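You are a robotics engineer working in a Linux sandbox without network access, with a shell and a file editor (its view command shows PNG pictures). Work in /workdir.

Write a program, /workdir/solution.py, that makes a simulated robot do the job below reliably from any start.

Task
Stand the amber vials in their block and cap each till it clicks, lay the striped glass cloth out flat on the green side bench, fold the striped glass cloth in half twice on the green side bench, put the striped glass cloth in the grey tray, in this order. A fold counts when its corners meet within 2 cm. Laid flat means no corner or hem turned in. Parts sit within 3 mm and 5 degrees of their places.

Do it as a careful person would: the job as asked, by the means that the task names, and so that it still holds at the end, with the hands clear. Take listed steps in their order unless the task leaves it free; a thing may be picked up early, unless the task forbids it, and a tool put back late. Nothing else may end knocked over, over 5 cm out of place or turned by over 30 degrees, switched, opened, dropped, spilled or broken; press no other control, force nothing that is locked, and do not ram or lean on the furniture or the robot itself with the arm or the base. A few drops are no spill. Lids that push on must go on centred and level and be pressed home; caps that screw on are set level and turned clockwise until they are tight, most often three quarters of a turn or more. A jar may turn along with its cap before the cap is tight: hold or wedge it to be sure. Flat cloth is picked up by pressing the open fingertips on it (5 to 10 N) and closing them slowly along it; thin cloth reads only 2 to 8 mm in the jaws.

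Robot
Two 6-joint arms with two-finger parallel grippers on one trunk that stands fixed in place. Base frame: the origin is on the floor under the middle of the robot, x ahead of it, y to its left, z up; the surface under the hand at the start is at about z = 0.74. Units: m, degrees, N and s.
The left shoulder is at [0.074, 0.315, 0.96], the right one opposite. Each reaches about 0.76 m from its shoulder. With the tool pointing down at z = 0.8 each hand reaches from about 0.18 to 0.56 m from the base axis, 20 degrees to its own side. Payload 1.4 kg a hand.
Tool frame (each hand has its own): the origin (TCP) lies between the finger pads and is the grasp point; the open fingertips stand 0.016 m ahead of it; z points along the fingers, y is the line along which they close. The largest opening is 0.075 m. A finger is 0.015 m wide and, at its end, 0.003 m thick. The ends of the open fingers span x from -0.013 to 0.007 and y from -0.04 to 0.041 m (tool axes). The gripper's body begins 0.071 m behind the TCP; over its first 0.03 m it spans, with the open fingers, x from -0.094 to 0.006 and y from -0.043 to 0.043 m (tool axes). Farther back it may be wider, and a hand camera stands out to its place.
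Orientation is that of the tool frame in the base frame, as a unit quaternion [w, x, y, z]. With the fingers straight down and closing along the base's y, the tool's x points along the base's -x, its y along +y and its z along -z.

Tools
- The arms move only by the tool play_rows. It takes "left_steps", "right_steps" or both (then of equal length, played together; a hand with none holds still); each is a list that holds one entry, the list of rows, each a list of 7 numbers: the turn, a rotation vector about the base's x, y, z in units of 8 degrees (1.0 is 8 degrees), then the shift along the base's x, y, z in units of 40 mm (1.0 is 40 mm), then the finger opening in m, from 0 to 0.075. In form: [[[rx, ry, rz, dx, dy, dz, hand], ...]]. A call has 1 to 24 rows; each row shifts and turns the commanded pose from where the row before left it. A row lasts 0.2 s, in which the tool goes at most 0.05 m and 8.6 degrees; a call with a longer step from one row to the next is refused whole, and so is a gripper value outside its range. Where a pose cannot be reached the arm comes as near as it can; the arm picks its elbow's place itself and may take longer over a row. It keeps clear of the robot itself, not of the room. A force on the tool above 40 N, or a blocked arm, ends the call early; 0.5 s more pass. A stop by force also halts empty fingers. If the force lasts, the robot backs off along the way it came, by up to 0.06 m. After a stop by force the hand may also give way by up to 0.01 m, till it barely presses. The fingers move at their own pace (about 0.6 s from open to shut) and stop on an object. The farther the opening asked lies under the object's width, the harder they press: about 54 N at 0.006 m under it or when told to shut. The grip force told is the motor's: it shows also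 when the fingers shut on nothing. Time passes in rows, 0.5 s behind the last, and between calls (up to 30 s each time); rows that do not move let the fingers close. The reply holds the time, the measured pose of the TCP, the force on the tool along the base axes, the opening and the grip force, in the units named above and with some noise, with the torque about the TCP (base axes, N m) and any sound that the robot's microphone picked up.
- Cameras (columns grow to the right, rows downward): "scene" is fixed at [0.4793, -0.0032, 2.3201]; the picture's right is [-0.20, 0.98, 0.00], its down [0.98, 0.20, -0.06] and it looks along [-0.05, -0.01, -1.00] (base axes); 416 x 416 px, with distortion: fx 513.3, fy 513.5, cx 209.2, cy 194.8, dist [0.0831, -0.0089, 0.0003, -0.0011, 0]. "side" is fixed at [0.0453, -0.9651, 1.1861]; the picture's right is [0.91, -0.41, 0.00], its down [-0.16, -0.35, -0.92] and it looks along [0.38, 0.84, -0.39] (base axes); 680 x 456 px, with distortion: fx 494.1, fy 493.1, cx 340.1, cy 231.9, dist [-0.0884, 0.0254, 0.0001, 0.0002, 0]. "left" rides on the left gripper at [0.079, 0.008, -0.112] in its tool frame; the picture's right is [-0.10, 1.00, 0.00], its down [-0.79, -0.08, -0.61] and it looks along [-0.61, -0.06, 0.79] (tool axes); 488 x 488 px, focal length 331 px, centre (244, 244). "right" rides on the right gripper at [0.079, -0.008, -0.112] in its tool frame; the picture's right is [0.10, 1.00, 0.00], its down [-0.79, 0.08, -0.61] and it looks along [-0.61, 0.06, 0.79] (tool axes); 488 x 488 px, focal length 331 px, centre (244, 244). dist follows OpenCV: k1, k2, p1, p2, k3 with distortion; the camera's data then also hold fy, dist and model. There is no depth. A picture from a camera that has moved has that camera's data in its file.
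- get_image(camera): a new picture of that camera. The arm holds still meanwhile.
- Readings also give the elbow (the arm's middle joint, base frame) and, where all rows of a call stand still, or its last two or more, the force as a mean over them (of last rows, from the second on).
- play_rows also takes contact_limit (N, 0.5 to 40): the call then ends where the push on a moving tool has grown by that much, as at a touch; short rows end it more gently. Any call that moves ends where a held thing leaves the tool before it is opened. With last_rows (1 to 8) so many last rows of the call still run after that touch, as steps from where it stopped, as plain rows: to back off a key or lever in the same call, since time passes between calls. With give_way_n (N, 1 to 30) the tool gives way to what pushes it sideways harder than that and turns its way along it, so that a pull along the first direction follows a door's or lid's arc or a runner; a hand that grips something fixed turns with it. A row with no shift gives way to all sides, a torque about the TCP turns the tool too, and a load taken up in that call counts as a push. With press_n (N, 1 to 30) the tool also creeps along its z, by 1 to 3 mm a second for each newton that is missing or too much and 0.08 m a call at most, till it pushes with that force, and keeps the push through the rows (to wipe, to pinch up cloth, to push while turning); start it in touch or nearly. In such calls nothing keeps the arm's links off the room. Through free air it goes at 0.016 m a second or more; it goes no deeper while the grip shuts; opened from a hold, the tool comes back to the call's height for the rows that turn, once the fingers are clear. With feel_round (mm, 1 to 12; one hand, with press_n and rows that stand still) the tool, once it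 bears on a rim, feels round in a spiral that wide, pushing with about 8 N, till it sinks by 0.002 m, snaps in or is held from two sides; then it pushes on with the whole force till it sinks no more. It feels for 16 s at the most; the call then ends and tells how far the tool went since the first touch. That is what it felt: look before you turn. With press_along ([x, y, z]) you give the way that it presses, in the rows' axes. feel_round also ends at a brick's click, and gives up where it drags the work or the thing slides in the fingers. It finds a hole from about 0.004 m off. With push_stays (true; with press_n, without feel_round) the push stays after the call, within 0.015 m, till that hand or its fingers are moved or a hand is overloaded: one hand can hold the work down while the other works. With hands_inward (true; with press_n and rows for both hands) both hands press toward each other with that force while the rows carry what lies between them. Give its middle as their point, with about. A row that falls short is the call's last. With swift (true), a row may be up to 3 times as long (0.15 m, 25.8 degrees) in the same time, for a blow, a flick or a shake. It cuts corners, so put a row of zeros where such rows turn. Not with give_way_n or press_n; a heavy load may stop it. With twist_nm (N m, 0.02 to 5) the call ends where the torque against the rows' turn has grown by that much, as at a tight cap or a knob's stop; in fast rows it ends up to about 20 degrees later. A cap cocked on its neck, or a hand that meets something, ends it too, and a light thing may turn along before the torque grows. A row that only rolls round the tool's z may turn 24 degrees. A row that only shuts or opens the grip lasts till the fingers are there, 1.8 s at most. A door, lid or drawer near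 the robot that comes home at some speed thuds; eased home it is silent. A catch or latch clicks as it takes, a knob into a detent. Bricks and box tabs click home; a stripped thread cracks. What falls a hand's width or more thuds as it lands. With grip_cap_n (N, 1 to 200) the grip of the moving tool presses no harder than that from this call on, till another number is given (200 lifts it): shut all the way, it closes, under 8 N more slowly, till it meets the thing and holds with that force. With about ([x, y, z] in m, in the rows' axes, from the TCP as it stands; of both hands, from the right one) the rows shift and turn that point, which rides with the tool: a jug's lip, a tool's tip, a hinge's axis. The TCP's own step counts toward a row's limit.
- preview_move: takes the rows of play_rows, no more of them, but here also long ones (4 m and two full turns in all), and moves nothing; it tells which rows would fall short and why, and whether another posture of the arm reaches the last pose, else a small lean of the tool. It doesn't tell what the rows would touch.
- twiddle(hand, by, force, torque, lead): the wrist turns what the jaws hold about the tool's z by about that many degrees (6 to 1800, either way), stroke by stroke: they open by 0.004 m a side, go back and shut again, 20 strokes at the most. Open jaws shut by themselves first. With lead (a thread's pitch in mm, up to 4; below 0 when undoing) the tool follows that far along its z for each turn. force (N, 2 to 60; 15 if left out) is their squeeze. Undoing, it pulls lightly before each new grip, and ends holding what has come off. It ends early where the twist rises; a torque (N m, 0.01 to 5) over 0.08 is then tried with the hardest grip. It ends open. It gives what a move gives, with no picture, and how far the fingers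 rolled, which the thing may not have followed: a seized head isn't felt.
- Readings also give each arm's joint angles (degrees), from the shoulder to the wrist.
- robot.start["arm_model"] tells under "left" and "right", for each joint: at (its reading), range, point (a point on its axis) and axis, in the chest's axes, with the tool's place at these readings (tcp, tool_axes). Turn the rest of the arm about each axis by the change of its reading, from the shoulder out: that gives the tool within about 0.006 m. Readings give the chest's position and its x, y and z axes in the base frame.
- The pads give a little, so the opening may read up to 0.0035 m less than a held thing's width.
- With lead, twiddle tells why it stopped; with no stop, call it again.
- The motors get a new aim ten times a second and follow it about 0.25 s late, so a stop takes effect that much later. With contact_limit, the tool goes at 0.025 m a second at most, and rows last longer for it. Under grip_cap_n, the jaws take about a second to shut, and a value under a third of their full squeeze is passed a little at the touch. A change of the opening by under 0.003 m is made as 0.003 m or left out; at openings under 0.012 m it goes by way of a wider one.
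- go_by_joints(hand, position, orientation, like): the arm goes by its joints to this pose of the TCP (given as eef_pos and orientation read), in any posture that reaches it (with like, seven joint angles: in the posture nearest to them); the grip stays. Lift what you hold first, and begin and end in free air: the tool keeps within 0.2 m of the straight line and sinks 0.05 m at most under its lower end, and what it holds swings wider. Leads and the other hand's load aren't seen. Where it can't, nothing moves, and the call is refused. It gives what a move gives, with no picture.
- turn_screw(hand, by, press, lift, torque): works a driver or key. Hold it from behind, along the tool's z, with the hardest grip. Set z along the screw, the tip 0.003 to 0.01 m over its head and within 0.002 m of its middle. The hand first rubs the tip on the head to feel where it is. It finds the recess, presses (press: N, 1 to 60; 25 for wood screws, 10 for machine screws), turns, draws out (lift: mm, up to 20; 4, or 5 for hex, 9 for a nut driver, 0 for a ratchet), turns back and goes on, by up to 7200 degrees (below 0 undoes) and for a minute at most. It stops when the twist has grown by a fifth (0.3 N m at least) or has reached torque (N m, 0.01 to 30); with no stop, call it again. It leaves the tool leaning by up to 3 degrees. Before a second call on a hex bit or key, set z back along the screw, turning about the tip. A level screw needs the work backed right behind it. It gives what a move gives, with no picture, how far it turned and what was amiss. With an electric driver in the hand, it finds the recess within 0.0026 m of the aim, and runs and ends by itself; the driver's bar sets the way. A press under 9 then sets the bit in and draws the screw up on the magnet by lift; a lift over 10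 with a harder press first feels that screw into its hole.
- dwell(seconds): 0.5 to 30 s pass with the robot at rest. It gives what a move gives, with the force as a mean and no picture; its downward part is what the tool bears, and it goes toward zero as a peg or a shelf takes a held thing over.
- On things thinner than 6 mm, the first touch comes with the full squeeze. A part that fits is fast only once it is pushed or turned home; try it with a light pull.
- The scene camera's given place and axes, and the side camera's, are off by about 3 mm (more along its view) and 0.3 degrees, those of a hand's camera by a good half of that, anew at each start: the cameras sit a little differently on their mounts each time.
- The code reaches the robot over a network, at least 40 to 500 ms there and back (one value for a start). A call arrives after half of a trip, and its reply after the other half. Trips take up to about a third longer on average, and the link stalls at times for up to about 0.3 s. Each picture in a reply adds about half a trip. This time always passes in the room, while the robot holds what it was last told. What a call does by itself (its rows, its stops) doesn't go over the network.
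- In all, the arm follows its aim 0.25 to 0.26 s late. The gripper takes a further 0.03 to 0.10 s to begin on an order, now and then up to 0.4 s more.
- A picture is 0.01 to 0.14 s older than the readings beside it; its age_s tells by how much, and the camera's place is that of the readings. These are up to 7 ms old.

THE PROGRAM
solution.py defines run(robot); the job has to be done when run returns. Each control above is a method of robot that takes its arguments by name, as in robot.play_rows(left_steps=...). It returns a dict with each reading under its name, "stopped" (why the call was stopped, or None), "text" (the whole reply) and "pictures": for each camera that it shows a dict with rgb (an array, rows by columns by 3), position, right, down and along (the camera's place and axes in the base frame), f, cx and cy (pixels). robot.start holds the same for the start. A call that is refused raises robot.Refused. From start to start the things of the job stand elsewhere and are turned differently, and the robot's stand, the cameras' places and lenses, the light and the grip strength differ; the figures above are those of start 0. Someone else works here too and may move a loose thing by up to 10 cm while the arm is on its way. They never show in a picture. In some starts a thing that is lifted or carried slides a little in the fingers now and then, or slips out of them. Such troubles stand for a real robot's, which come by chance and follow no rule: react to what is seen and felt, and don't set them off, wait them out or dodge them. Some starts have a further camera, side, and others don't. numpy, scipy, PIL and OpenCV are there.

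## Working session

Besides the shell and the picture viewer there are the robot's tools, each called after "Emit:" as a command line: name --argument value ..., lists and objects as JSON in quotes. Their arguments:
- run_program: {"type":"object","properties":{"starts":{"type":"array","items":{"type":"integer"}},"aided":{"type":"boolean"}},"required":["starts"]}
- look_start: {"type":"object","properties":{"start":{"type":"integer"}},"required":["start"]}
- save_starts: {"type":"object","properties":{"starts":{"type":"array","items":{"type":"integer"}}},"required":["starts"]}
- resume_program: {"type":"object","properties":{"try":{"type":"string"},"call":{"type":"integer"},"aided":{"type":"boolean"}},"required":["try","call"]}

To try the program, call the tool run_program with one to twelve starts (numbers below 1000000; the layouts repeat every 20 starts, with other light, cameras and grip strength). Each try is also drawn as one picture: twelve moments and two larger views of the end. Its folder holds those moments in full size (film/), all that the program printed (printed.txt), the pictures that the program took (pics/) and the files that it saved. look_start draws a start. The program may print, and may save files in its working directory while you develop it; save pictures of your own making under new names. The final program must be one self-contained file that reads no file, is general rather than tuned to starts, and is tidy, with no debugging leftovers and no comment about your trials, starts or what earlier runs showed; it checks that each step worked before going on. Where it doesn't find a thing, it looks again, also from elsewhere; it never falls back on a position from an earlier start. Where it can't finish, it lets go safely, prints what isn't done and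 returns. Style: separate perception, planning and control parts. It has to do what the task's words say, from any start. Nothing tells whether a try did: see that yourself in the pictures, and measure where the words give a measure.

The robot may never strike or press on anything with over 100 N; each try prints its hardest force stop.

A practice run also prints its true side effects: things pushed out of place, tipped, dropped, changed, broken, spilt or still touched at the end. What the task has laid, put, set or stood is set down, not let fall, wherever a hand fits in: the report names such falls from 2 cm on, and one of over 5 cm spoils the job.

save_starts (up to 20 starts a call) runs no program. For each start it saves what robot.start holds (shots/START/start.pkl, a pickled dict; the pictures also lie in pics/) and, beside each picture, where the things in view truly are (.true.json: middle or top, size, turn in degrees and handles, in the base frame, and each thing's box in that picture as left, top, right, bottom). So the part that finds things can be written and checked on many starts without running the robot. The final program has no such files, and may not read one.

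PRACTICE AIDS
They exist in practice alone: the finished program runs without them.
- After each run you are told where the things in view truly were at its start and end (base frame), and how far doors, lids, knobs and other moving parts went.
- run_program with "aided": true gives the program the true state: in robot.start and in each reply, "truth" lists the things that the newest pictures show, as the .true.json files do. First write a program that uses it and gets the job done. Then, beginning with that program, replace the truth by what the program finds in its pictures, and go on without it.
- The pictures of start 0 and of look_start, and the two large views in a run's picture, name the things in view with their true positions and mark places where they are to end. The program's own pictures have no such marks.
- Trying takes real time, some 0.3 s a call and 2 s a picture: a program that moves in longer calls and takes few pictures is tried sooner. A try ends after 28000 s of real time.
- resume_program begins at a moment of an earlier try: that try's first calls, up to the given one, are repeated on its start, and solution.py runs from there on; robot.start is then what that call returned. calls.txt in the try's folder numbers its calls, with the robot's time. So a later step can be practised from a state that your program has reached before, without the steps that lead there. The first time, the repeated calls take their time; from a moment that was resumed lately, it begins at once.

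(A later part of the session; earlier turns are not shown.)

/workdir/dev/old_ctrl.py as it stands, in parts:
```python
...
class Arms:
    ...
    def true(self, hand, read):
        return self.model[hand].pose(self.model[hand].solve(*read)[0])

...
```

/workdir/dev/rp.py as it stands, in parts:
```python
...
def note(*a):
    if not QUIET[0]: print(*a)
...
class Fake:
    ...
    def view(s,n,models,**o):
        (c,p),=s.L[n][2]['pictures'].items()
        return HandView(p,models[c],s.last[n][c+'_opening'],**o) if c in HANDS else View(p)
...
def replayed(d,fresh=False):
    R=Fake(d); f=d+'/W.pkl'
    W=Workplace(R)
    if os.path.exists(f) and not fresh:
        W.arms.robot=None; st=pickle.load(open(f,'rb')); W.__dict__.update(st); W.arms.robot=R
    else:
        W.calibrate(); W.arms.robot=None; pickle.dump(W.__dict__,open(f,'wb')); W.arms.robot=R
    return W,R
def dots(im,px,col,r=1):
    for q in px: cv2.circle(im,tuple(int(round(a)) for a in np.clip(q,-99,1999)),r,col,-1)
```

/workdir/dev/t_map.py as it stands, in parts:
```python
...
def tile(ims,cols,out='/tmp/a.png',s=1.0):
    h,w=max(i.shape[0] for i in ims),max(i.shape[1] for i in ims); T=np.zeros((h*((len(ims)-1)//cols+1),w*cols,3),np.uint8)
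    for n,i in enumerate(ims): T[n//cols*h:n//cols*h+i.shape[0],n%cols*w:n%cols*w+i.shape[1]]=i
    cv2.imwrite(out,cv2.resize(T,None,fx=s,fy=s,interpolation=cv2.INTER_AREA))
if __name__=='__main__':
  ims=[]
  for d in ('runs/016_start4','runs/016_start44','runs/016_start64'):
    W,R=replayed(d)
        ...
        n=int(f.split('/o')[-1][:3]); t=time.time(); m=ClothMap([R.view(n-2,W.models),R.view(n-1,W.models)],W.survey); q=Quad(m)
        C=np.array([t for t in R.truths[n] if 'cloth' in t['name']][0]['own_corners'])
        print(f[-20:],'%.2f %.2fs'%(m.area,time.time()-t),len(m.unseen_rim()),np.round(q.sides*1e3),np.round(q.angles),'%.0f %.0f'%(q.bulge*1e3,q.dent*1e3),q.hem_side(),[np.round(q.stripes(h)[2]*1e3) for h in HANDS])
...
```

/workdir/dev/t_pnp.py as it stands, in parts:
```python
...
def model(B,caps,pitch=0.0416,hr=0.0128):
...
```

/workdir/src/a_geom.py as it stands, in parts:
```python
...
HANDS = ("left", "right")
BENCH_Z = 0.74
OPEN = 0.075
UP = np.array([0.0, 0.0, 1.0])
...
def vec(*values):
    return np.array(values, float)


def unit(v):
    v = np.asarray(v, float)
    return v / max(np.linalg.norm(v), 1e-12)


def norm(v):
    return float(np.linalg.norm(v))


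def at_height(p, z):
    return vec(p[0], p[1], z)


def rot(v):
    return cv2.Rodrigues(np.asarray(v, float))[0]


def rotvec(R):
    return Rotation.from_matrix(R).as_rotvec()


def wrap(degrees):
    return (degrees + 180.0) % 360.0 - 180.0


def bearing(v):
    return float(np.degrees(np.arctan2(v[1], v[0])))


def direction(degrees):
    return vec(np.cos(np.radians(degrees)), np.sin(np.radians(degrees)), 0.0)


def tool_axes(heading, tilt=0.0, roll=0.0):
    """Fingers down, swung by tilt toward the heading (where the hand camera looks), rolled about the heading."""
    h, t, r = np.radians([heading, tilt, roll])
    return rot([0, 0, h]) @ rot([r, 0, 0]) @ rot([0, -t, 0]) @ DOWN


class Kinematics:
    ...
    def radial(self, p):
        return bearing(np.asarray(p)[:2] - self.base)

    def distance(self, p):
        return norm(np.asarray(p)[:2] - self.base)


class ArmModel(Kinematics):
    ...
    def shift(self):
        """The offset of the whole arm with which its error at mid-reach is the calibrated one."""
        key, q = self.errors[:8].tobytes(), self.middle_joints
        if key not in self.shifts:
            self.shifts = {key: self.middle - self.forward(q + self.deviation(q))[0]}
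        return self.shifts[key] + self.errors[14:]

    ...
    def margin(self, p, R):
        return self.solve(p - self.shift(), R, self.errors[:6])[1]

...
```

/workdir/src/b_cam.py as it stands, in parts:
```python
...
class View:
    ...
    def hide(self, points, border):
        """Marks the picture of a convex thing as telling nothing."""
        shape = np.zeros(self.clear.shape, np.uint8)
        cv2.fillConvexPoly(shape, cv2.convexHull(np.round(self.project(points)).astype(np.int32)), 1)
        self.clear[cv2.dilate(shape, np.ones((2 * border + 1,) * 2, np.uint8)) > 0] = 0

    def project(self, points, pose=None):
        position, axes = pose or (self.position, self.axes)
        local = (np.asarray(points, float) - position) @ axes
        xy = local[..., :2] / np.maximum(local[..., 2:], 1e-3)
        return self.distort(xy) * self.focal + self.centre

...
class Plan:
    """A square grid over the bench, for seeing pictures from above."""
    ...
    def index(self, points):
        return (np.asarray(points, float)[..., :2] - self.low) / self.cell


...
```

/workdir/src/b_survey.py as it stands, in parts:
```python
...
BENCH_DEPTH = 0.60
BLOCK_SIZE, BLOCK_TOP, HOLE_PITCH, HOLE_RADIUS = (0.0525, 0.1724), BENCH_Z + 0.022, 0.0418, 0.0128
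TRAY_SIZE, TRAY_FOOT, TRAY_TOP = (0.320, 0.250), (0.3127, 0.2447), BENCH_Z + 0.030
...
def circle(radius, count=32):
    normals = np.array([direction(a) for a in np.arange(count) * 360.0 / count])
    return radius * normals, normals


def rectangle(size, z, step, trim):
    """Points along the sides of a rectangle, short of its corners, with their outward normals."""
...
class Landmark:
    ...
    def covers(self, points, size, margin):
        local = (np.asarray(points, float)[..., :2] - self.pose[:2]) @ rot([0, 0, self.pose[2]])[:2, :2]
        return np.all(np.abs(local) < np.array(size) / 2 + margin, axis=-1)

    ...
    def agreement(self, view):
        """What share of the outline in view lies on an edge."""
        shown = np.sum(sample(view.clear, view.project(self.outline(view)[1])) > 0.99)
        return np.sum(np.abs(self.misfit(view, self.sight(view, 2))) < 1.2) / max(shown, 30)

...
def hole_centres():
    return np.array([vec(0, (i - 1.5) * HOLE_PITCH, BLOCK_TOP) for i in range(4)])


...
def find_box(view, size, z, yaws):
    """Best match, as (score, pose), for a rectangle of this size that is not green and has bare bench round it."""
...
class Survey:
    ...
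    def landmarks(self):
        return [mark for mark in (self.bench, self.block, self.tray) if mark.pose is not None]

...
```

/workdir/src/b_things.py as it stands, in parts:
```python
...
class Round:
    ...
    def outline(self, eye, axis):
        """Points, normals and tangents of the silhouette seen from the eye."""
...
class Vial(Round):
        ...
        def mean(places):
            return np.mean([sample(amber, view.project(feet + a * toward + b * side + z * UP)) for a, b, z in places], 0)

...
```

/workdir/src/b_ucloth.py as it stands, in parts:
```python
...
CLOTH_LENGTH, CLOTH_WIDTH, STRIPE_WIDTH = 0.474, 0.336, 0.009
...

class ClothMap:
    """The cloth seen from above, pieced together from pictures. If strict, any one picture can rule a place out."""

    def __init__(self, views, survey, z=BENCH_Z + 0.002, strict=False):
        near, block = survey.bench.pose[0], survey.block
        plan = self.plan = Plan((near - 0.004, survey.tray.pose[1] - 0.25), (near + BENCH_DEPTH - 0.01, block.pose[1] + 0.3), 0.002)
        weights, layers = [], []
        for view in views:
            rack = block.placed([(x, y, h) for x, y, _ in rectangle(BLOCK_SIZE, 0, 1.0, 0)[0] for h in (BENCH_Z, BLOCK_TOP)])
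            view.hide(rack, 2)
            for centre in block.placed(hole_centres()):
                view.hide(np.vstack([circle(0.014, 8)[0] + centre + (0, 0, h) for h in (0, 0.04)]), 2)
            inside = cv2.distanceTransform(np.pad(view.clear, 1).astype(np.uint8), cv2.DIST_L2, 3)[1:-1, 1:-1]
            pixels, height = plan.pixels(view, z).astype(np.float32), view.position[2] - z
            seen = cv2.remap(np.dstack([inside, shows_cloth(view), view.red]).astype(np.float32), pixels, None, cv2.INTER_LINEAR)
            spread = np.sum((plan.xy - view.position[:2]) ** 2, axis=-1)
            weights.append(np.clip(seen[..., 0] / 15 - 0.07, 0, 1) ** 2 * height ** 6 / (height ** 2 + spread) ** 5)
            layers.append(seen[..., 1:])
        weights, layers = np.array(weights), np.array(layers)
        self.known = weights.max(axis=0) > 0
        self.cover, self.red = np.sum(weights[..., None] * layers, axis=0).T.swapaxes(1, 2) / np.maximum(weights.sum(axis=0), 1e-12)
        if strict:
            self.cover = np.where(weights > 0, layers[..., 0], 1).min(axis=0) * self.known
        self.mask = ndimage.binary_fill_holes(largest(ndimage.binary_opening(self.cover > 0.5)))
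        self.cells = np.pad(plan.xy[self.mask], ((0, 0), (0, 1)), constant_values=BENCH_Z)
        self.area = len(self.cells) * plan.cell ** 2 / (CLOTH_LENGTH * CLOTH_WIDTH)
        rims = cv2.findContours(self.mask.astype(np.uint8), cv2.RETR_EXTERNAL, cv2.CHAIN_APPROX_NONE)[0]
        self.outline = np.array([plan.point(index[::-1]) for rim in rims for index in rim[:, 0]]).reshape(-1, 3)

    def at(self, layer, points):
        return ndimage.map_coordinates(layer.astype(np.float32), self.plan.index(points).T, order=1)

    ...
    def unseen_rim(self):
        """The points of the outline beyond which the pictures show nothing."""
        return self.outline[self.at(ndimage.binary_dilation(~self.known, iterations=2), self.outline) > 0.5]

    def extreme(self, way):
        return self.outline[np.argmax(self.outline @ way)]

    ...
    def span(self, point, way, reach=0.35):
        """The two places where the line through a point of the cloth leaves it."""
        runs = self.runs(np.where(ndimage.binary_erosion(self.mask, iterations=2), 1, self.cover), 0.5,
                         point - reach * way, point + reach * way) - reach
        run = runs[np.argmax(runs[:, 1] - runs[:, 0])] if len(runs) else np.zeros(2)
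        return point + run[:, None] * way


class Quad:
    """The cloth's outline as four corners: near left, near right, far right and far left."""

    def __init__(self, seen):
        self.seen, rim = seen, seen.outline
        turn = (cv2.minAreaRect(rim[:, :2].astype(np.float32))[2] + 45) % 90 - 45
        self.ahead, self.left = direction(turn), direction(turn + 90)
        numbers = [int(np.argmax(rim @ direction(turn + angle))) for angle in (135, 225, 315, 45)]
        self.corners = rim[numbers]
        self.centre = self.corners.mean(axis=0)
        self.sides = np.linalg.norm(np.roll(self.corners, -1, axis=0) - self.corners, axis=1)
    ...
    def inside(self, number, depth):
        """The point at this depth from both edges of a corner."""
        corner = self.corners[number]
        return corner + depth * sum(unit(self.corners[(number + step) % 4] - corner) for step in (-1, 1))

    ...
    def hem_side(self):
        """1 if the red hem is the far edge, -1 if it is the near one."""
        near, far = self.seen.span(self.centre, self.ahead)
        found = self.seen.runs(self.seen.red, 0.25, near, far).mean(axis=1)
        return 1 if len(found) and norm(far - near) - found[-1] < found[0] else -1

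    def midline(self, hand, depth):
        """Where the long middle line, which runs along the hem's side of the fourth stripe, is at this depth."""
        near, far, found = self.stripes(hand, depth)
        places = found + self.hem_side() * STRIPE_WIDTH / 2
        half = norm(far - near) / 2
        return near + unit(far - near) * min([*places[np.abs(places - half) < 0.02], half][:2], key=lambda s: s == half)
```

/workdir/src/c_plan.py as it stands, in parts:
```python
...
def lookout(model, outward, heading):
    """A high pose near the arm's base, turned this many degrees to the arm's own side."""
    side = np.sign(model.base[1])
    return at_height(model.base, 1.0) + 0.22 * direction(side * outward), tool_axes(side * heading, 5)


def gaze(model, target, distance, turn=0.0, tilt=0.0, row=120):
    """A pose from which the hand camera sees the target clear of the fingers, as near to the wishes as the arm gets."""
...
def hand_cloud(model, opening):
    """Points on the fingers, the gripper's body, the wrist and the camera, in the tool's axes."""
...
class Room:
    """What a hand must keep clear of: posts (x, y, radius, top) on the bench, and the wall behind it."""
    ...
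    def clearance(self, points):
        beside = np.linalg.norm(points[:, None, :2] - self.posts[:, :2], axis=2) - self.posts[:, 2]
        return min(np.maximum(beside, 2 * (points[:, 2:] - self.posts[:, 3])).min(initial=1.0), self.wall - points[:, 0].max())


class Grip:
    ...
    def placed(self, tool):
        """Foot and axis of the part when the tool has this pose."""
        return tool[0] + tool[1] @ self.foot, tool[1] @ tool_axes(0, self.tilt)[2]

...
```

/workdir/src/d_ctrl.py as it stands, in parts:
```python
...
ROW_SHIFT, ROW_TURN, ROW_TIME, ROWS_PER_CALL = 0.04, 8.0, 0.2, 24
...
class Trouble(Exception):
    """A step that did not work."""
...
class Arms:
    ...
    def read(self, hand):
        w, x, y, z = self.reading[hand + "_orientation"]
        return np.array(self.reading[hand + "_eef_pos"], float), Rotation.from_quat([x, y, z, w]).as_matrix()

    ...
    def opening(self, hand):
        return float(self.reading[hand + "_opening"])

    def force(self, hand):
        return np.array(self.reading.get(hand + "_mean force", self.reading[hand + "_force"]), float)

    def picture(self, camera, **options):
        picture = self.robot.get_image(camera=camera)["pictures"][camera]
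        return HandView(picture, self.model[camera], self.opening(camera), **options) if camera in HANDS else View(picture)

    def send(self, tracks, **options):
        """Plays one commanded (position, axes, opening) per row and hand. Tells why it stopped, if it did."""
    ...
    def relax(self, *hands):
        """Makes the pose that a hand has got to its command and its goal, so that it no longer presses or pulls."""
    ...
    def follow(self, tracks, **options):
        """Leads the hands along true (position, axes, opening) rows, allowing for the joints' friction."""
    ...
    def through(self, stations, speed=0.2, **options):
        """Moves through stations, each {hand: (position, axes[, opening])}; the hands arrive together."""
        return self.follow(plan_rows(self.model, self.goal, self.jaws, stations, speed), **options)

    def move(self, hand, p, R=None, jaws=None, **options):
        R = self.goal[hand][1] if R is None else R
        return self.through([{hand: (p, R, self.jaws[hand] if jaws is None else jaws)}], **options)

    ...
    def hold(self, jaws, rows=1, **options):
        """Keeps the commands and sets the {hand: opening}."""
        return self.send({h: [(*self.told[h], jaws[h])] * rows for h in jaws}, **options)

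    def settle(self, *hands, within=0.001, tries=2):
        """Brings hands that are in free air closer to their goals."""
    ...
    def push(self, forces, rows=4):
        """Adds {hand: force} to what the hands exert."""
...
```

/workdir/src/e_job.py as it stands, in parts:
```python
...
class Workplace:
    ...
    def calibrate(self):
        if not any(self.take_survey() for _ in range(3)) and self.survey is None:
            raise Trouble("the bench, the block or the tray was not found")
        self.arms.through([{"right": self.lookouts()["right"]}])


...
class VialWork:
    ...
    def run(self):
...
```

View /tmp/a.png

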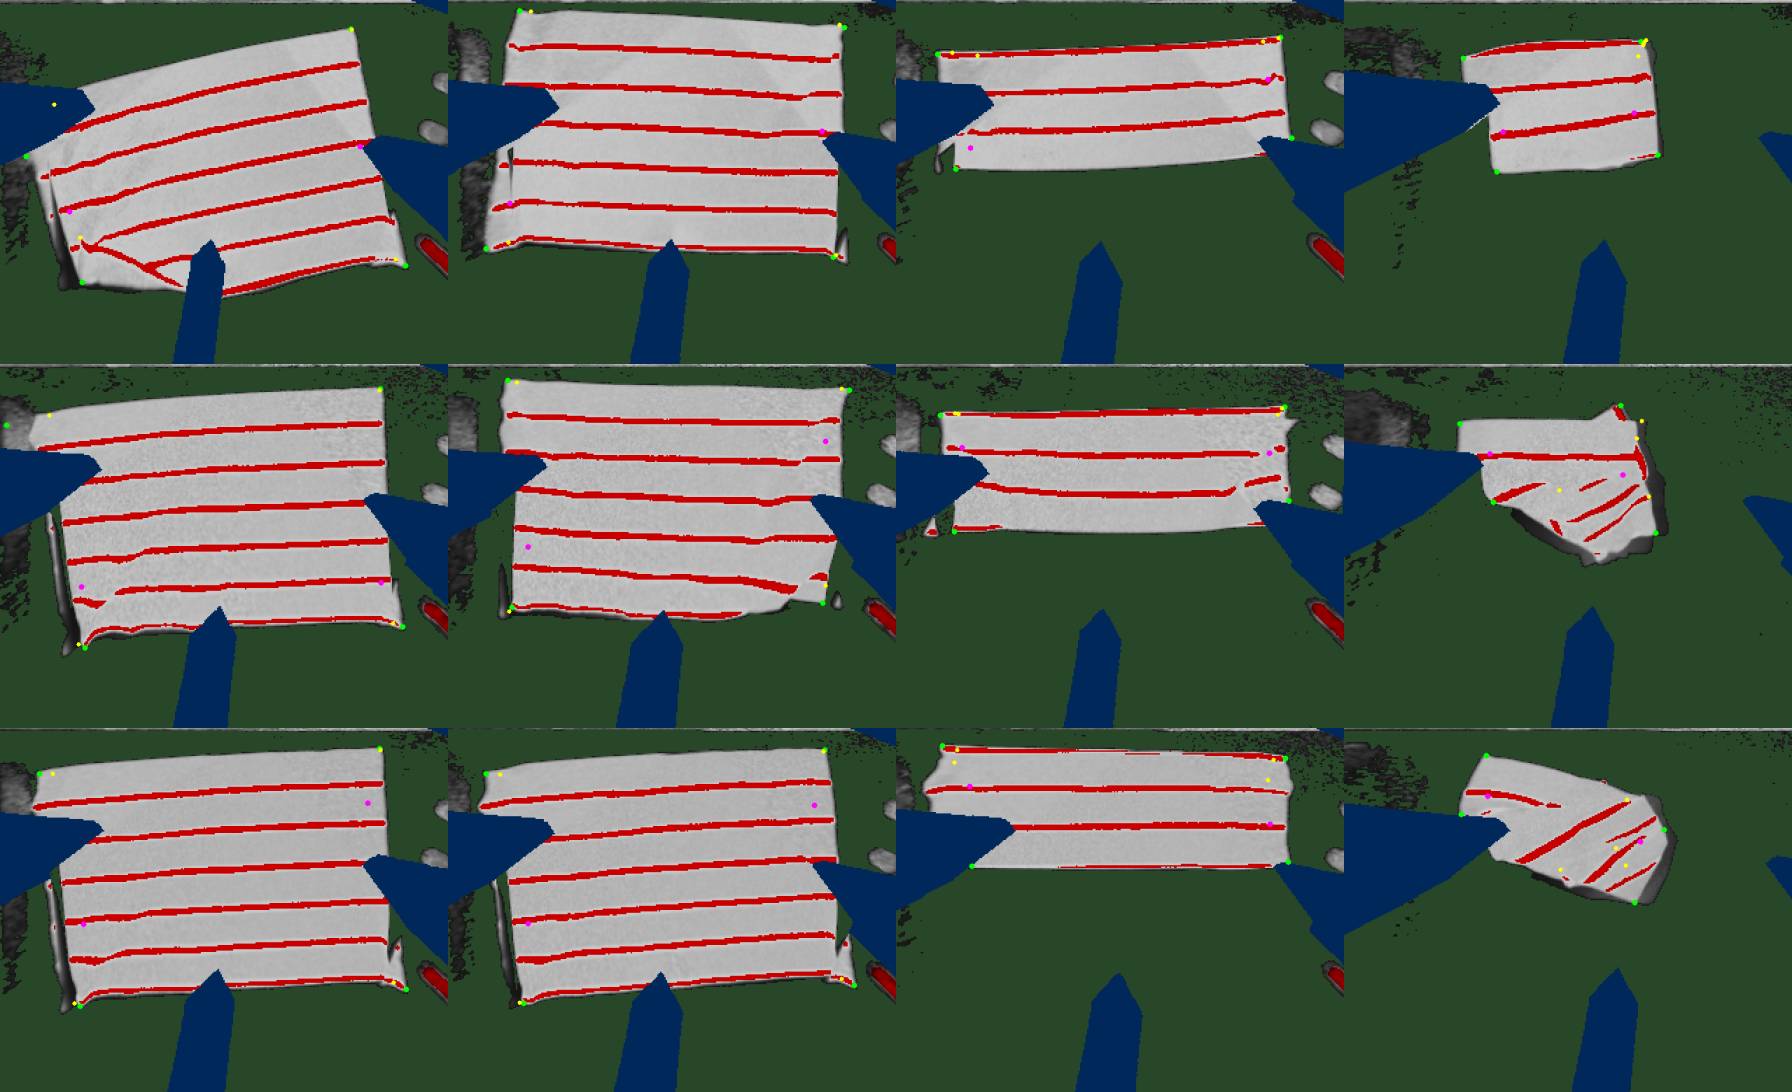

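```bash
cd /workdir; cat > dev/t_v.py <<'EOF'
exec(open('/workdir/dev/t_map.py').read().split("if __name__")[0])
ims=[]
for d,ns in (('runs/016_start44',(88,89)),('runs/016_start64',(86,87))):
    W,R=replayed(d)
    for n in ns:
        v=R.view(n,W.models); C=np.array([t for t in R.truths[n] if 'cloth' in t['name']][0]['own_corners'])
        im=v.rgb[:,:,::-1].copy(); dots(im,v.project(C),(0,255,255),2)
        for mk in W.survey.landmarks(): dots(im,v.project(mk.outline(v)[1]),(255,0,255),1)
        print(v.position,v.axes[:,2],np.degrees(v.joints)); ims.append(im)
tile(ims,4)
EOF
python3 dev/t_v.py
```

```text
[0.23  0.134 1.096] [ 0.529 -0.67  -0.521] [47.791  8.466 86.327 63.735 91.733  1.752]
[ 0.183 -0.239  1.094] [ 0.688  0.494 -0.531] [ 30.759 -10.363 105.835  66.594  90.656  -1.806]
[0.235 0.131 1.096] [ 0.523 -0.668 -0.529] [47.595 10.35  84.588 63.904 91.718  1.24 ]
[ 0.18  -0.241  1.097] [ 0.691  0.498 -0.524] [ 30.021 -12.076 106.591  67.203  89.984  -1.922]
```

View /tmp/a.png

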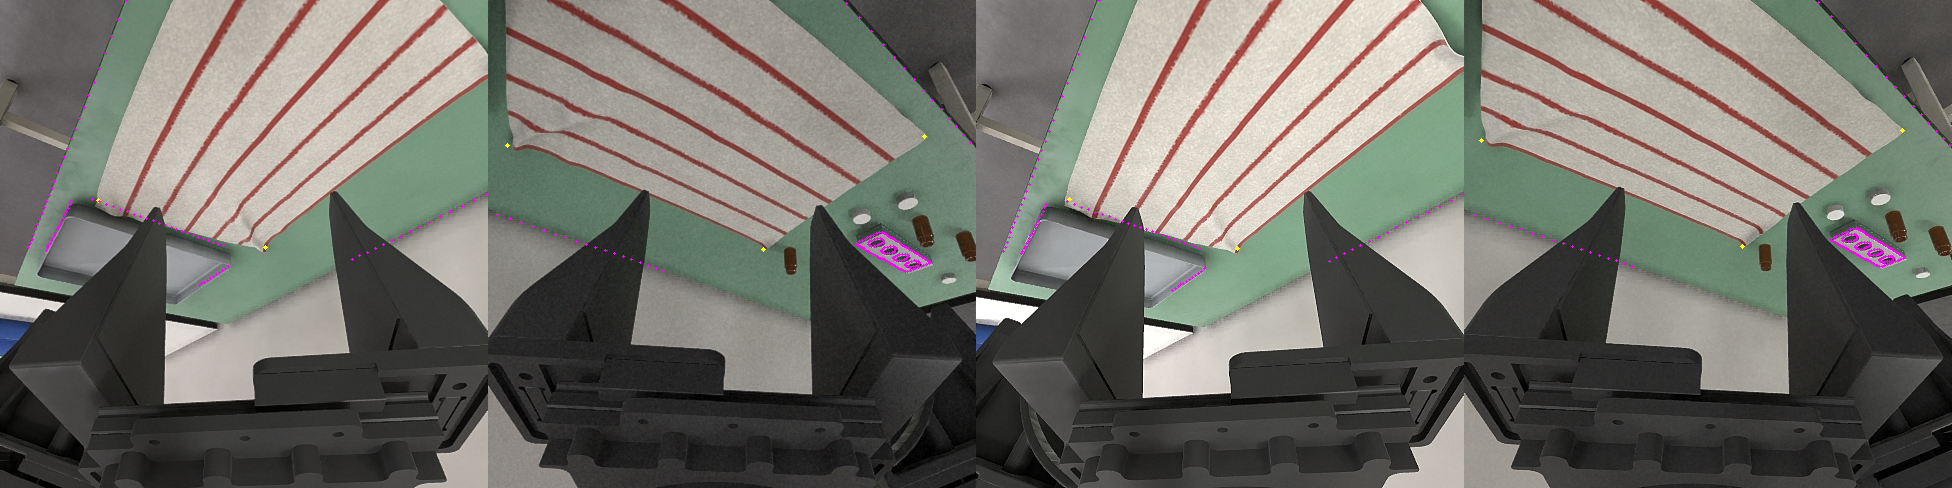

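```bash
cd /workdir; cat > src/c_uplan.py <<'EOF'


# =====================================================================================================
# Planning: holding cloth at the fingertips. A place is (x, y, z, heading, roll) of a hand's fingertips.
# =====================================================================================================

TIP = vec(0.003, 0.0, 0.016)
SIDE = {"left": 1.0, "right": -1.0}


def other(hand):
    return HANDS[1 - HANDS.index(hand)]


def least_tilt(model, tip, axes_at, most):
    """The pose with the fingertips here and the least tilt that the arm reaches, or None."""
    def reached(tilt):
        R = axes_at(tilt)
        return model.margin(tip - R @ TIP, R) > 3

    good = next((tilt for tilt in sorted(range(-30, most + 1, 5), key=abs) if reached(tilt)), None)
    if good is None:
        return None
    bad = good - 5 * np.sign(good)
    for _ in range(4):
        good, bad = ((good + bad) / 2, bad) if reached((good + bad) / 2) else (good, (good + bad) / 2)
    return tip - axes_at(good) @ TIP, axes_at(good)


def pinch_pose(model, tip, heading):
    """Both fingertips level, closing across the heading."""
    return least_tilt(model, tip, lambda tilt: tool_axes(heading, tilt), 45)


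def carry_pose(model, place):
    """The hand turned as the place says, and leaning along the line from its arm's base as far as it must."""
    axis, axes = np.cross(direction(model.radial(place)), UP), tool_axes(place[3], 0, place[4])
    most = 45 if place[2] < BENCH_Z + 0.04 else 110
    return least_tilt(model, place[:3], lambda tilt: rot(np.radians(tilt) * axis) @ axes, most)


def plan_carry(model, start, stops, counts):
    """Poses from the start pose through the places, with so many rows from each to the next; None if out of reach."""
    places = np.vstack([np.linspace(a, b, count + 1)[1:] for a, b, count in zip(stops, stops[1:], counts)])
    poses = [carry_pose(model, place) for place in np.vstack([stops[0], places])]
    if any(pose is None for pose in poses):
        return None
    first = rotvec(start[1] @ poses[0][1].T)
    fade = min(1 + np.degrees(norm(first)) / 5, len(places))
    axes = [rot(first * max(1 - row / fade, 0)) @ R for row, (_, R) in enumerate(poses)][1:]
    return [(place[:3] - R @ TIP, R) for place, R in zip(places, axes)]


def plan_pinch(model, room, point, wish, slack=90):
    """(cost, place) for pinching at the point with a heading near the wish or its opposite."""
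    cloud, best = hand_cloud(model, 0.06), (np.inf, None)
    for turn in sorted(range(-slack, slack + 1, 15), key=abs):
        for flip in (0, 180):
            twist = wrap(wish + turn + flip - model.radial(point))
            cost, heading = (turn / 35) ** 2 + flip / 360 + max(abs(twist) - 100, 0) / 20, model.radial(point) + twist
            pose = pinch_pose(model, at_height(point, BENCH_Z + 0.02), heading) if cost < best[0] else None
            if pose is not None:
                gap = room.clearance(pose[0] - 0.02 * UP + cloud @ pose[1].T)
                cost += np.degrees(np.arccos(np.clip(-pose[1][2, 2], -1, 1))) / 25 + (3 * max(1 - gap / 0.01, 0)) ** 2
                if cost < best[0]:
                    best = (cost, vec(*point, heading, 0))
    return best


def plan_lay(end, way, hang, heading, lean=0.0, drag=0.03):
    """Places for laying what hangs this far below the fingertips, so that it trails as they go along way to the end."""
    start = end - (hang + drag + 0.025) * way + (hang + 0.025) * UP
    last = end + (0.008 + 0.0002 * lean) * UP
    roll = lean * np.sign(np.cross(way, direction(heading))[2])
    return [vec(*start, heading, 0), vec(*(0.6 * start + 0.4 * last), heading, 0), vec(*last, heading, roll)]


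def reachable(model, places):
    return all(carry_pose(model, place) is not None for a, b in zip(places, places[1:]) for place in np.linspace(a, b, 4))
EOF
cat > src/d_ucloth.py <<'EOF'


class Fingertips:
    """Pinches cloth and carries it."""

    def __init__(self, arms):
        self.arms, self.turn = arms, {hand: vec(0, 0) for hand in HANDS}

    def place(self, hand):
        p, R = self.arms.goal[hand]
        return vec(*(p + R @ TIP), *self.turn[hand])

    def tip(self, hand):
        p, R = self.arms.pose(hand)
        return p + R @ TIP

    def holds(self, hand):
        return self.arms.jaws[hand] == 0 and self.arms.opening(hand) > 0.0002

    def go(self, poses, jaws=OPEN):
        """Takes empty hands to {hand: pose}, well above all that is on the bench."""
        arms, height = self.arms, BENCH_Z + 0.12
        low = {h: arms.goal[h] for h in poses if arms.goal[h][0][2] < height - 0.01}
        stations = [{h: (at_height(p, height), R) for h, (p, R) in low.items()},
                    {h: (at_height(p, max(p[2], height)), R, jaws) for h, (p, R) in poses.items()},
                    {h: (p, R) for h, (p, R) in poses.items() if p[2] < height}]
        stopped = arms.through([station for station in stations if station], speed=0.22)
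        if stopped:
            raise Trouble("the hands were stopped: " + stopped)

    def park(self, *hands):
        self.go({hand: lookout(self.arms.model[hand], 45, 45) for hand in hands})

    def carry(self, *stops, speed=0.15):
        """Moves hands that hold the cloth through stops, each {hand: place}."""
        arms, hands = self.arms, list(stops[0])
        places = {h: np.array([self.place(h)] + [stop[h] for stop in stops]) for h in hands}
        steps = [np.diff(places[h], axis=0) for h in hands]
        seconds = np.max([np.maximum(np.linalg.norm(s[:, :3], axis=1) / speed, np.linalg.norm(s[:, 3:], axis=1) / 35)
                          for s in steps], axis=0)
        counts = np.maximum(np.ceil(seconds / ROW_TIME), 1).astype(int)
        poses = {h: plan_carry(arms.model[h], arms.goal[h], places[h], counts) for h in hands}
        if any(track is None for track in poses.values()):
            note(places)
            raise Trouble("a place is out of reach")
        self.turn.update({h: places[h][-1, 3:] for h in hands})
        stopped = arms.follow({h: [(p, R, 0.0) for p, R in poses[h]] for h in hands})
        if stopped:
            raise Trouble("the hands were stopped: " + stopped)
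        if not all(map(self.holds, hands)):
            raise Trouble("the cloth slipped out of the fingers")

    def over(self, places, height):
        poses = {h: pinch_pose(self.arms.model[h], at_height(place, BENCH_Z + 0.02), place[3]) for h, place in places.items()}
        if any(pose is None for pose in poses.values()):
            raise Trouble("the cloth is out of reach")
        return {h: (p + (places[h][2] - BENCH_Z + height - 0.02) * UP, R) for h, (p, R) in poses.items()}

    def hover(self, places, wide):
        """Brings the open fingertips close over {hand: place}."""
        self.go(self.over(places, 0.05), wide)
        self.arms.through([self.over(places, 0.015)], speed=0.1)
        self.arms.settle(*places, within=0.002)

    def pinch(self, places, wide, press=7.0):
        """From hovering, presses the fingertips on the cloth, shuts them slowly and lifts them a little."""
        arms = self.arms
        arms.through([self.over(places, -0.001)], speed=0.04)
        arms.push({h: -(press - np.clip(arms.force(h)[2], 0, 5)) * UP for h in places}, rows=2)
        note("  pressed", *[(h, np.round((self.tip(h) - places[h][:3]) * 1e3), int(places[h][3]), arms.force(h)[2]) for h in places])
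        openings = np.r_[np.linspace(wide, 0, int(wide / 0.007) + 2)[1:], 0, 0]
        arms.send({h: [(*arms.told[h], opening) for opening in openings] for h in places})
        arms.through([self.over(places, 0.02)], speed=0.06)
        note("  lifted", *[(h, arms.opening(h)) for h in places])
        self.turn.update({h: place[3:] for h, place in places.items()})
        if not all(map(self.holds, places)):
            raise Trouble("the fingers did not catch the cloth")

    def grab(self, places, wide):
        self.hover(places, wide)
        self.pinch(places, wide)

    def release(self, *hands, wide=0.025):
        """Opens the fingers and draws them back."""
        arms = self.arms
        arms.send({h: [(*arms.told[h], opening) for opening in (0.008, 0.016, wide)] for h in hands})
        back = {h: (p - 0.045 * R[:, 2] + 0.01 * UP, R) for h in hands for p, R in [arms.goal[h]]}
        arms.through([back], speed=0.1)
EOF
cat > src/e_ucloth.py <<'EOF'


# =====================================================================================================
# The job: the tray and the cloth
# =====================================================================================================

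AHEAD, LEFT = vec(1, 0, 0), vec(0, 1, 0)
TRAY_FLOOR = BENCH_Z + 0.004
OPT = dict(mid=0.05, lean=45, second=0.07, stow=0)


class TrayWork:
    """Slides the tray aside where the cloth needs the room, and back again."""

    def __init__(self, place, tips):
        self.place, self.tips, self.arms, self.model = place, tips, place.arms, place.models["right"]
        self.tray, self.home = place.survey.tray, None

    def rim(self, pose=None):
        return self.tray.placed(rectangle(TRAY_SIZE, TRAY_TOP, 0.01, 0.006)[0], None if pose is None else (*pose, 0))

    def find(self):
        """Looks where the tray stands now."""
        tray, before = self.tray, self.tray.pose
        for turn in (0, 30, -30):
            pose = gaze(self.model, at_height(before, TRAY_TOP), 0.46, turn, 0, 130)
            if pose is None:
                continue
            self.tips.go({"right": pose})
            view = self.arms.picture("right")
            for start in (before, None):
                tray.pose = find_box(view, TRAY_SIZE, TRAY_TOP - 0.01, range(-45, 46, 5))[1] if start is None else start
                if tray.pose is not None and tray.follow(view, (14, 8, 4, 2)) > 0.5:
                    note("tray", tray.pose, "%.2f" % tray.agreement(view), turn, start is None)
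                    return
        tray.pose = before
        raise Trouble("the tray was not found")

    def slide(self, goal):
        """Holds the tray's left wall and leads it along the bench to the pose."""
        arms, start = self.arms, self.tray.pose
        wall = vec(0, TRAY_SIZE[1] / 2 - 0.003, BENCH_Z + 0.012)
        for tilt in range(0, 46, 5):
            poses = [(self.tray.placed(wall, (*pose, 0)) - R @ TIP, R) for pose in np.linspace(start, goal, 5)
                     for R in [tool_axes(np.degrees(pose[2]), tilt)]]
            if min(self.model.margin(p + z * UP, R) for p, R in poses for z in (0, 0.05)) > 3:
                break
        else:
            raise Trouble("the tray is out of reach")
        self.tips.go({"right": (poses[0][0] + 0.035 * UP, poses[0][1])}, 0.03)
        arms.settle("right", within=0.002)
        stopped = arms.move("right", *poses[0], speed=0.04)
        if not stopped and arms.pose("right")[0][2] < poses[0][0][2] + 0.008:
            arms.send({"right": [(*arms.told["right"], opening) for opening in (0.02, 0.012, 0.006, 0)]})
            note("  rim", arms.opening("right"))
            if arms.opening("right") > 0.0005:
                arms.through([{"right": pose} for pose in poses[1:]], speed=0.06)
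            arms.relax("right")
            arms.hold({"right": 0.025}, rows=2)
        arms.shift("right", 0.05 * UP, speed=0.08)
        self.tray.pose = vec(*goal)

    def bring(self, goal):
        for _ in range(4):
            if norm((self.tray.pose - goal) / (0.015, 0.012, 0.08)) < 1:
                return
            self.slide(goal)
            self.find()
        raise Trouble("the tray could not be moved")

    def clear(self, limit):
        """Gets the tray to the right of this y."""
        self.find()
        if self.rim()[:, 1].max() > limit + 0.012:
            self.home = self.tray.pose if self.home is None else self.home
            y = max(limit - TRAY_SIZE[1] / 2, self.place.survey.ends[0] + TRAY_SIZE[1] / 2)
            self.bring(vec(self.tray.pose[0], min(y, self.tray.pose[1]), 0))

    def put_back(self):
        self.find()
        if self.home is not None:
            self.bring(self.home)


class ClothWork:
    """Spreads the cloth, folds it twice and puts it in the tray."""

    def __init__(self, place):
        self.place, self.arms, self.survey, self.models = place, place.arms, place.survey, place.models
        self.tips = Fingertips(self.arms)
        self.tray = TrayWork(place, self.tips)
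        self.near, self.tries = max(self.survey.bench.pose[0] + 0.025, 0.26), 0

    def gap(self):
        """The y of the tray's and of the block's side of the free stretch of bench."""
        return self.tray.rim()[:, 1].max(), self.survey.block.placed(rectangle(BLOCK_SIZE, 0, 1.0, 0)[0])[:, 1].min()

    def middle(self):
        right, left = self.gap()
        slack = max((left - right - CLOTH_LENGTH) / 2 - 0.05, 0)
        return (left + right) / 2 + float(np.clip(-(left + right) / 2, -slack, slack))

    def spot(self, ahead, left=0.0, height=0.0):
        """A point measured from the middle of the near edge of the cloth's place."""
        return vec(self.near + ahead, self.middle() + left, BENCH_Z + height)

    def room(self):
        posts = [(x, y, 0.026, BLOCK_TOP + 0.04) for x, y, _ in self.survey.block.placed(hole_centres())]
        return Room(posts + [(x, y, 0.004, TRAY_TOP) for x, y, _ in self.tray.rim()], self.survey)

    def nearer_hand(self, point):
        return min(HANDS, key=lambda hand: self.models[hand].distance(point))

    def views(self, targets, distance=0.42):
        """Pictures from above of {hand: point}."""
        poses = {h: gaze(self.models[h], p, distance, -self.models[h].radial(p), 0, 110) for h, p in targets.items()}
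        poses = {hand: pose for hand, pose in poses.items() if pose is not None}
        if poses:
            self.tips.go(poses)
        return [self.arms.picture(hand) for hand in poses]

    def look(self, **options):
        """Maps the cloth, looking on where its outline runs out of sight or where it is not found."""
        views = [view for ahead in (0.07, 0.26) for view in self.views({h: self.spot(ahead, 0.17 * SIDE[h]) for h in HANDS})]
        elsewhere = [self.spot(0.15, -0.45), self.spot(0.15, 0.45), self.spot(0.42)]
        for _ in range(4):
            seen = ClothMap(views, self.survey, **options)
            unseen = seen.unseen_rim() if seen.found() else []
            if seen.found() and len(unseen) < 8 or not seen.found() and not elsewhere:
                break
            target = unseen[len(unseen) // 2] if seen.found() else elsewhere.pop(0)
            hand = self.nearer_hand(target)
            self.tips.park(other(hand))
            views += self.views({hand: target})
        show(seen, "look")
        if not seen.found():
            raise Trouble("the cloth was not found")
        return seen, views

    def grab_tip(self, hand, seen, tip, depth=0.028, wide=0.05):
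        inward = seen.inward(tip)
        place = plan_pinch(self.models[hand], self.room(), tip + depth * inward, bearing(-inward))[1]
        if place is None:
            raise Trouble("the cloth is out of reach")
        show(seen, "tip", place)
        self.tips.grab({hand: place}, wide)

    def grab_heap(self, seen):
        """Pinches the crumpled cloth where it sticks out. Tells with which hand."""
        options = []
        for rank, tip in enumerate(seen.tips()[:5]):
            point, hand = tip + 0.03 * seen.inward(tip), self.nearer_hand(tip)
            options.append((plan_pinch(self.models[hand], self.room(), point, bearing(-seen.inward(tip)))[0] + 0.5 * rank, rank, hand))
        _, rank, hand = sorted(options)[self.tries % min(len(options), 3)]
        self.tries += 1
        self.tips.park(other(hand))
        self.grab_tip(hand, seen, seen.tips()[rank], 0.03, 0.06)
        return hand

    def grab_tail(self, holder):
        """Hangs the cloth from one hand and lays its lower part out, so that the other can pinch the lowest corner."""
        tips, side, taker = self.tips, SIDE[holder], other(holder)
        low, high = (-0.15, -0.02) if holder == "left" else (-0.12, 0.15)
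        start, way = self.spot(0.21, float(np.clip(-self.middle(), low, high))), direction(130 * side)
        heading, top, lower = float(np.clip(tips.turn[holder][0] * side, -45, 90)) * side, 0.57, 0.0
        tips.park(taker)
        for _ in range(3):
            foot = start + 0.3 * way
            tips.carry(*[{holder: vec(*p, heading, 0)} for p in (at_height(tips.place(holder), BENCH_Z + 0.27), start + top * UP,
                                                               start + (top - lower) * UP, foot + (top - 0.3 - lower) * UP)])
            seen = ClothMap(self.views({taker: start + 0.04 * way}, 0.36), self.survey)
            length = (foot - seen.extreme(-way)) @ way if seen.found() else 0.0
            note("  tail %.3f" % length)
            if length > 0.17:
                self.grab_tip(taker, seen, seen.extreme(-way))
                return
            show(seen, "short")
            tips.park(taker)
            lower = min(lower + 0.28 - max(length, 0.1), 0.24)
        raise Trouble("the cloth's lowest corner was not found")

    def pair(self, centre, apart, headings=None):
        """Places for both hands on either side of the centre."""
        return {h: vec(*(centre + SIDE[h] * apart / 2 * LEFT), self.tips.turn[h][0] if headings is None else headings[h], 0)
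                for h in HANDS}

    def stretch(self, centre, apart, most, headings=None):
        """Lifts the cloth with both hands and parts them until it is taut. Tells how far apart they then are."""
        tips = self.tips
        tips.carry({h: vec(*at_height(tips.place(h), max(tips.place(h)[2], centre[2] - 0.12)), *tips.turn[h]) for h in HANDS},
                   self.pair(centre, apart, headings))
        while True:
            got = norm(tips.tip("left") - tips.tip("right"))
            if got < apart - 0.014 or apart > most:
                break
            apart += 0.025
            tips.carry(self.pair(centre, apart))
        note("  taut %.3f %.3f" % (apart, got)); truth("taut")
        tips.carry(self.pair(centre, got))
        return got

    def lay_pair(self, end, way, hang, apart, **options):
        paths = {h: plan_lay(end + SIDE[h] * apart / 2 * LEFT, way, hang, self.tips.turn[h][0], **options) for h in HANDS}
        self.tips.carry({h: paths[h][0] for h in HANDS}, speed=0.12)
        self.arms.hold({h: 0.0 for h in HANDS}, rows=4)
        self.tips.carry(*[{h: paths[h][k] for h in HANDS} for k in (1, 2)], speed=0.12)

    def untangle(self, seen):
        """Gets from any heap to the two ends of a diagonal, from there to a long edge, and lays the cloth by that."""
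        tips, holder = self.tips, self.grab_heap(seen)
        for _ in range(3):
            self.grab_tail(holder)
            apart = self.stretch(self.spot(0.17, -0.02, 0.32), 0.3, 0.6, {h: 60 * SIDE[h] * np.sign(tips.turn[h][0] * SIDE[h] + 20) for h in HANDS})
            if apart > 0.495:
                break
            tips.release(holder)
            holder = other(holder)
        else:
            raise Trouble("the cloth's diagonal was not found")
        taker = self.nearer_hand(self.spot(0.2))
        tips.carry(self.pair(self.spot(0.3, -0.02, 0.3), apart), self.pair(self.spot(0.0, -0.02, 0.07), apart - 0.02), speed=0.12)
        tips.release(taker)
        seen = ClothMap(self.views({taker: self.spot(0.2, 0.1 * SIDE[taker])}), self.survey)
        if not seen.found():
            raise Trouble("the cloth was not found")
        self.grab_tip(taker, seen, seen.extreme(direction(28 * SIDE[taker])), wide=0.045)
        apart = self.stretch(self.spot(0.1, 0, 0.36), 0.3, 0.5, {h: 45 * SIDE[h] for h in HANDS})
        if not 0.37 < apart < 0.48:
            raise Trouble("the hands did not get a long edge")
        self.lay_pair(self.spot(CLOTH_WIDTH - 0.015), AHEAD, CLOTH_WIDTH - 0.01, apart, drag=0.02)
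        tips.release(*HANDS)

    def relay(self, quad, from_near):
        """Lifts the open cloth by its two near or its two far corners, and lays it again."""
        places = {}
        for hand, number in zip(HANDS, (0, 1) if from_near else (3, 2)):
            point = quad.inside(number, 0.019)
            places[hand] = plan_pinch(self.models[hand], self.room(), point, SIDE[hand] * (-45 if from_near else 45))[1]
            if places[hand] is None:
                raise Trouble("the cloth is out of reach")
        self.tips.grab(places, 0.04)
        apart = self.stretch(self.spot(0.17, 0, 0.36), min(norm((places["left"] - places["right"])[:2]) - 0.03, 0.38), 0.5)
        end, way = (self.spot(0.02), -AHEAD) if from_near else (self.spot(CLOTH_WIDTH - 0.015), AHEAD)
        self.lay_pair(end, way, CLOTH_WIDTH - 0.01, apart, drag=0.02)
        self.tips.release(*HANDS)

    def fold_lengthwise(self, quad):
        """Lifts the flat cloth by the ends of its long middle line and lays it down doubled."""
        tips, wide = self.tips, OPT["mid"]
        places = {h: vec(*quad.midline(h, 0.022), bearing(quad.ahead) - 90 * SIDE[h], 0) for h in HANDS}
        tips.hover(places, wide)
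        for hand in HANDS:
            close = ClothMap([self.arms.picture(hand, border=3)], self.survey, cell=0.001, around=places[hand])
            better = close.stripe_near(places[hand][:3] - SIDE[hand] * 0.015 * quad.left, quad.ahead, quad.hem_side())
            note("  stripe", hand, None if better is None else round(better * 1e3, 1))
            places[hand][:3] += (better or 0.0) * quad.ahead
        self.arms.through([tips.over(places, 0.012)], speed=0.05)
        self.arms.settle(*HANDS, within=0.0015)
        tips.pinch(places, wide)
        apart, hang = norm((places["left"] - places["right"])[:2]), CLOTH_WIDTH / 2 - wide / 2
        tips.carry({h: places[h] + (0, 0, hang + 0.03, 0, 0) for h in HANDS}, speed=0.1)
        tips.turn.update({h: vec(-90 * SIDE[h], 0) for h in HANDS})
        truth("hanging")
        self.lay_pair(vec(max(self.near + 0.05, 0.35), self.middle(), BENCH_Z), -AHEAD, hang, apart, lean=OPT["lean"])
        tips.release(*HANDS)

    def lay_single(self, hand, options, hang, **how):
        """Lays what hangs from one hand by the first of the options (end, way, heading) that the arm can follow."""
        paths = (plan_lay(end, way, hang, heading, **how) for end, way, heading in options)
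        path = next((path for path in paths if reachable(self.models[hand], path)), None)
        if path is None:
            raise Trouble("the cloth's place is out of reach")
        note("  lay", path[0], path[-1])
        self.tips.carry({hand: path[0] + (0, 0, 0.035, 0, 0)}, {hand: path[0]}, speed=0.1)
        self.arms.hold({hand: 0.0}, rows=5)
        truth("hanging", hand)
        self.tips.carry(*[{hand: place} for place in path[1:]], speed=0.1)
        truth("laid", hand)
        self.tips.release(hand)

    def fold_across(self, quad):
        """Lifts both layers of the strip by its middle and lays it down doubled again."""
        tips, wide, hand = self.tips, OPT["second"], self.nearer_hand(quad.centre)
        point = np.mean([quad.seen.span(quad.centre + depth * quad.ahead, quad.left) for depth in (0, 0.025, 0.05)], axis=(0, 1))
        point -= ((point - quad.centre) @ quad.ahead - 0.005) * quad.ahead
        place, hang = vec(*point, bearing(quad.ahead), 0), CLOTH_LENGTH / 2 - wide / 2
        tips.park(other(hand))
        tips.hover({hand: place}, wide)
        self.arms.settle(hand)
        truth("middle %s" % np.round(point * 1e3))
        tips.pinch({hand: place}, wide)
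        tips.carry({hand: place + (0, 0, hang + 0.05, 0, 0)}, speed=0.1)
        beside = self.tray.rim(self.tray.home)[:, 1].max() + 0.15
        end = vec(max(self.near + 0.03, 0.33), max(beside, -0.1 if hand == "right" else 0.0), BENCH_Z)
        self.lay_single(hand, [(end, -AHEAD, -90 * SIDE[hand])], hang, lean=OPT["lean"])

    def stow(self, quad):
        """Takes the folded cloth by its last crease and lays it in the tray."""
        tips, tray, crease = self.tips, self.survey.tray, quad.seen.span(quad.centre, quad.ahead)[0]
        depth, wide, turn = [(0.012, 0.05, 90), (0.022, 0.07, 90), (0.02, 0.065, 0), (0.045, 0.075, 90)][OPT["stow"]]
        place, hang = vec(*(crease + depth * quad.ahead), bearing(quad.ahead) + turn, 0), CLOTH_LENGTH / 2 - 0.025
        tips.park("left")
        tips.grab({"right": place}, wide)
        tips.carry({"right": place + vec(*(0.1 * quad.ahead + (hang + 0.06) * UP), 0, 0)}, speed=0.1)
        yaw = float(np.degrees(tray.pose[2]))
        options = [(tray.placed((0.1 * way, 0, TRAY_FLOOR)), way * direction(yaw), yaw + heading)
                   for way in (-1, 1) for heading in (turn, -turn)]
        self.lay_single("right", options, hang, lean=35 if turn else 0, drag=0.0)

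    def let_go(self):
        """After a step that did not work: lowers what is held onto the bench and frees the hands."""
        arms, tips = self.arms, self.tips
        holders = [hand for hand in HANDS if tips.holds(hand)]
        try:
            if holders and max(tips.tip(hand)[2] for hand in holders) > BENCH_Z + 0.05:
                places = self.pair(self.spot(0.1, 0, 0.03), 0.3 if len(holders) > 1 else 0.1)
                tips.carry(*[{h: places[h] + (0, 0, height, 0, 0) for h in holders} for height in (0.25, 0)])
        except Trouble:
            pass
        low = [hand for hand in HANDS if arms.jaws[hand] == 0 or tips.tip(hand)[2] < BENCH_Z + 0.05]
        if low:
            tips.release(*low)
EOF
python3 - <<'EOF'
s=open('/workdir/src/b_ucloth.py').read()
s=s.replace('''    def __init__(self, views, survey, z=BENCH_Z + 0.002, strict=False):
        near, block = survey.bench.pose[0], survey.block
        plan = self.plan = Plan((near - 0.004, survey.tray.pose[1] - 0.25), (near + BENCH_DEPTH - 0.01, block.pose[1] + 0.3), 0.002)
        weights, layers = [], []
        for view in views:
            rack = block.placed([(x, y, h) for x, y, _ in rectangle(BLOCK_SIZE, 0, 1.0, 0)[0] for h in (BENCH_Z, BLOCK_TOP)])
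            view.hide(rack, 2)
            for centre in block.placed(hole_centres()):
                view.hide(np.vstack([circle(0.014, 8)[0] + centre + (0, 0, h) for h in (0, 0.04)]), 2)
''','''    def __init__(self, views, survey, z=BENCH_Z + 0.002, strict=False, cell=0.002, around=None, with_tray=False):
        near, block, self.survey = survey.bench.pose[0], survey.block, survey
        low, high = (near + 0.002, survey.tray.pose[1] - 0.25), (near + BENCH_DEPTH - 0.01, block.pose[1] + 0.3)
        plan = self.plan = Plan(low, high, cell) if around is None else Plan(around[:2] - 0.1, around[:2] + 0.1, cell)
        solids = [prism(block.placed(rectangle(BLOCK_SIZE, 0, 1.0, 0)[0]), BLOCK_TOP)]
        solids += [prism(circle(0.014, 8)[0] + centre, BLOCK_TOP + 0.04) for centre in block.placed(hole_centres())]
        solids += [] if with_tray else [prism(survey.tray.placed(rectangle(TRAY_SIZE, 0, 1.0, 0.008)[0]), TRAY_TOP)]
        weights, layers = [], []
        for view in map(copy.copy, views):
            view.clear = view.clear.copy()
            for solid in solids:
                if ((solid - view.position) @ view.axes[:, 2]).min() > 0.02:
                    view.hide(solid, 1)
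''')
s=s.replace('''class ClothMap:''','''def prism(points, top):
    return np.array([at_height(point, z) for point in points for z in (BENCH_Z, top)])


class ClothMap:''')
s=s.replace('''        return self.outline[self.at(ndimage.binary_dilation(~self.known, iterations=2), self.outline) > 0.5]
''','''        rim, survey = self.outline, self.survey
        beside = survey.tray.covers(rim, TRAY_SIZE, 0.02) | survey.block.covers(rim, BLOCK_SIZE, 0.025)
        return rim[(self.at(ndimage.binary_dilation(~self.known, iterations=2), rim) > 0.5) & ~beside]
''')
s=s.replace('''

class Quad:''','''
    def stripe_near(self, point, across, hem_side):
        """How far from the point the hem's side of the nearest stripe is, or None."""
        runs = self.runs(self.red, 0.3, point - 0.028 * across, point + 0.028 * across) - 0.028
        found = [run.mean() + hem_side * STRIPE_WIDTH / 2 for run in runs if 0.005 < run[1] - run[0] < 0.014]
        return min(found, key=abs, default=None)


class Quad:''')
s=s.replace('''        places = found + self.hem_side() * STRIPE_WIDTH / 2
        half = norm(far - near) / 2
        return near + unit(far - near) * min([*places[np.abs(places - half) < 0.02], half][:2], key=lambda s: s == half)''','''        offsets = found + self.hem_side() * STRIPE_WIDTH / 2 - norm(far - near) / 2
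        return (near + far) / 2 + unit(far - near) * min(offsets[np.abs(offsets) < 0.02], key=abs, default=0.0)''')
open('/workdir/src/b_ucloth.py','w').write(s)
s=open('/workdir/src/a_geom.py').read()
open('/workdir/src/a_geom.py','w').write('import copy\n\n'+s)
EOF
cat > dev/t_lay.py <<'EOF'
exec(open('/workdir/dev/rp.py').read())
import json
for k in range(20):
    fs=glob.glob('/workdir/shots/%d/**/*scene*.true.json'%k,recursive=True)
    T=json.load(open(fs[0])); T=T if isinstance(T,list) else T.get('things',T)
    g=lambda n:[t for t in T if n in t['name']]
    c=lambda t:np.array(t.get('centre',t.get('top',t.get('middle'))))
    b=c(g('block')[0]); tr=g('tray')[-1]; bench=g('bench')[0]
    parts=[c(t) for t in g('vial')+g('cap') if 'block' not in t['name']]
    print(k,'block',b[:2],'tray',c(tr)[:2],tr.get('turn',tr.get('turned')),'bench y',c(bench)[1],'inzone',[('v' if p[2]>.755 else 'c',int((b[1]-.12-p[1])*1e3),int((p[0]-b[0])*1e3)) for p in parts if p[1]<b[1]-.11 and p[0]<b[0]+.2])
EOF
python3 dev/t_lay.py
```

```text
Traceback (most recent call last):
  File "/workdir/dev/t_lay.py", line 8, in <module>
    b=c(g('block')[0]); tr=g('tray')[-1]; bench=g('bench')[0]
                                                ~~~~~~~~~~^^^
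IndexError: list index out of range
```

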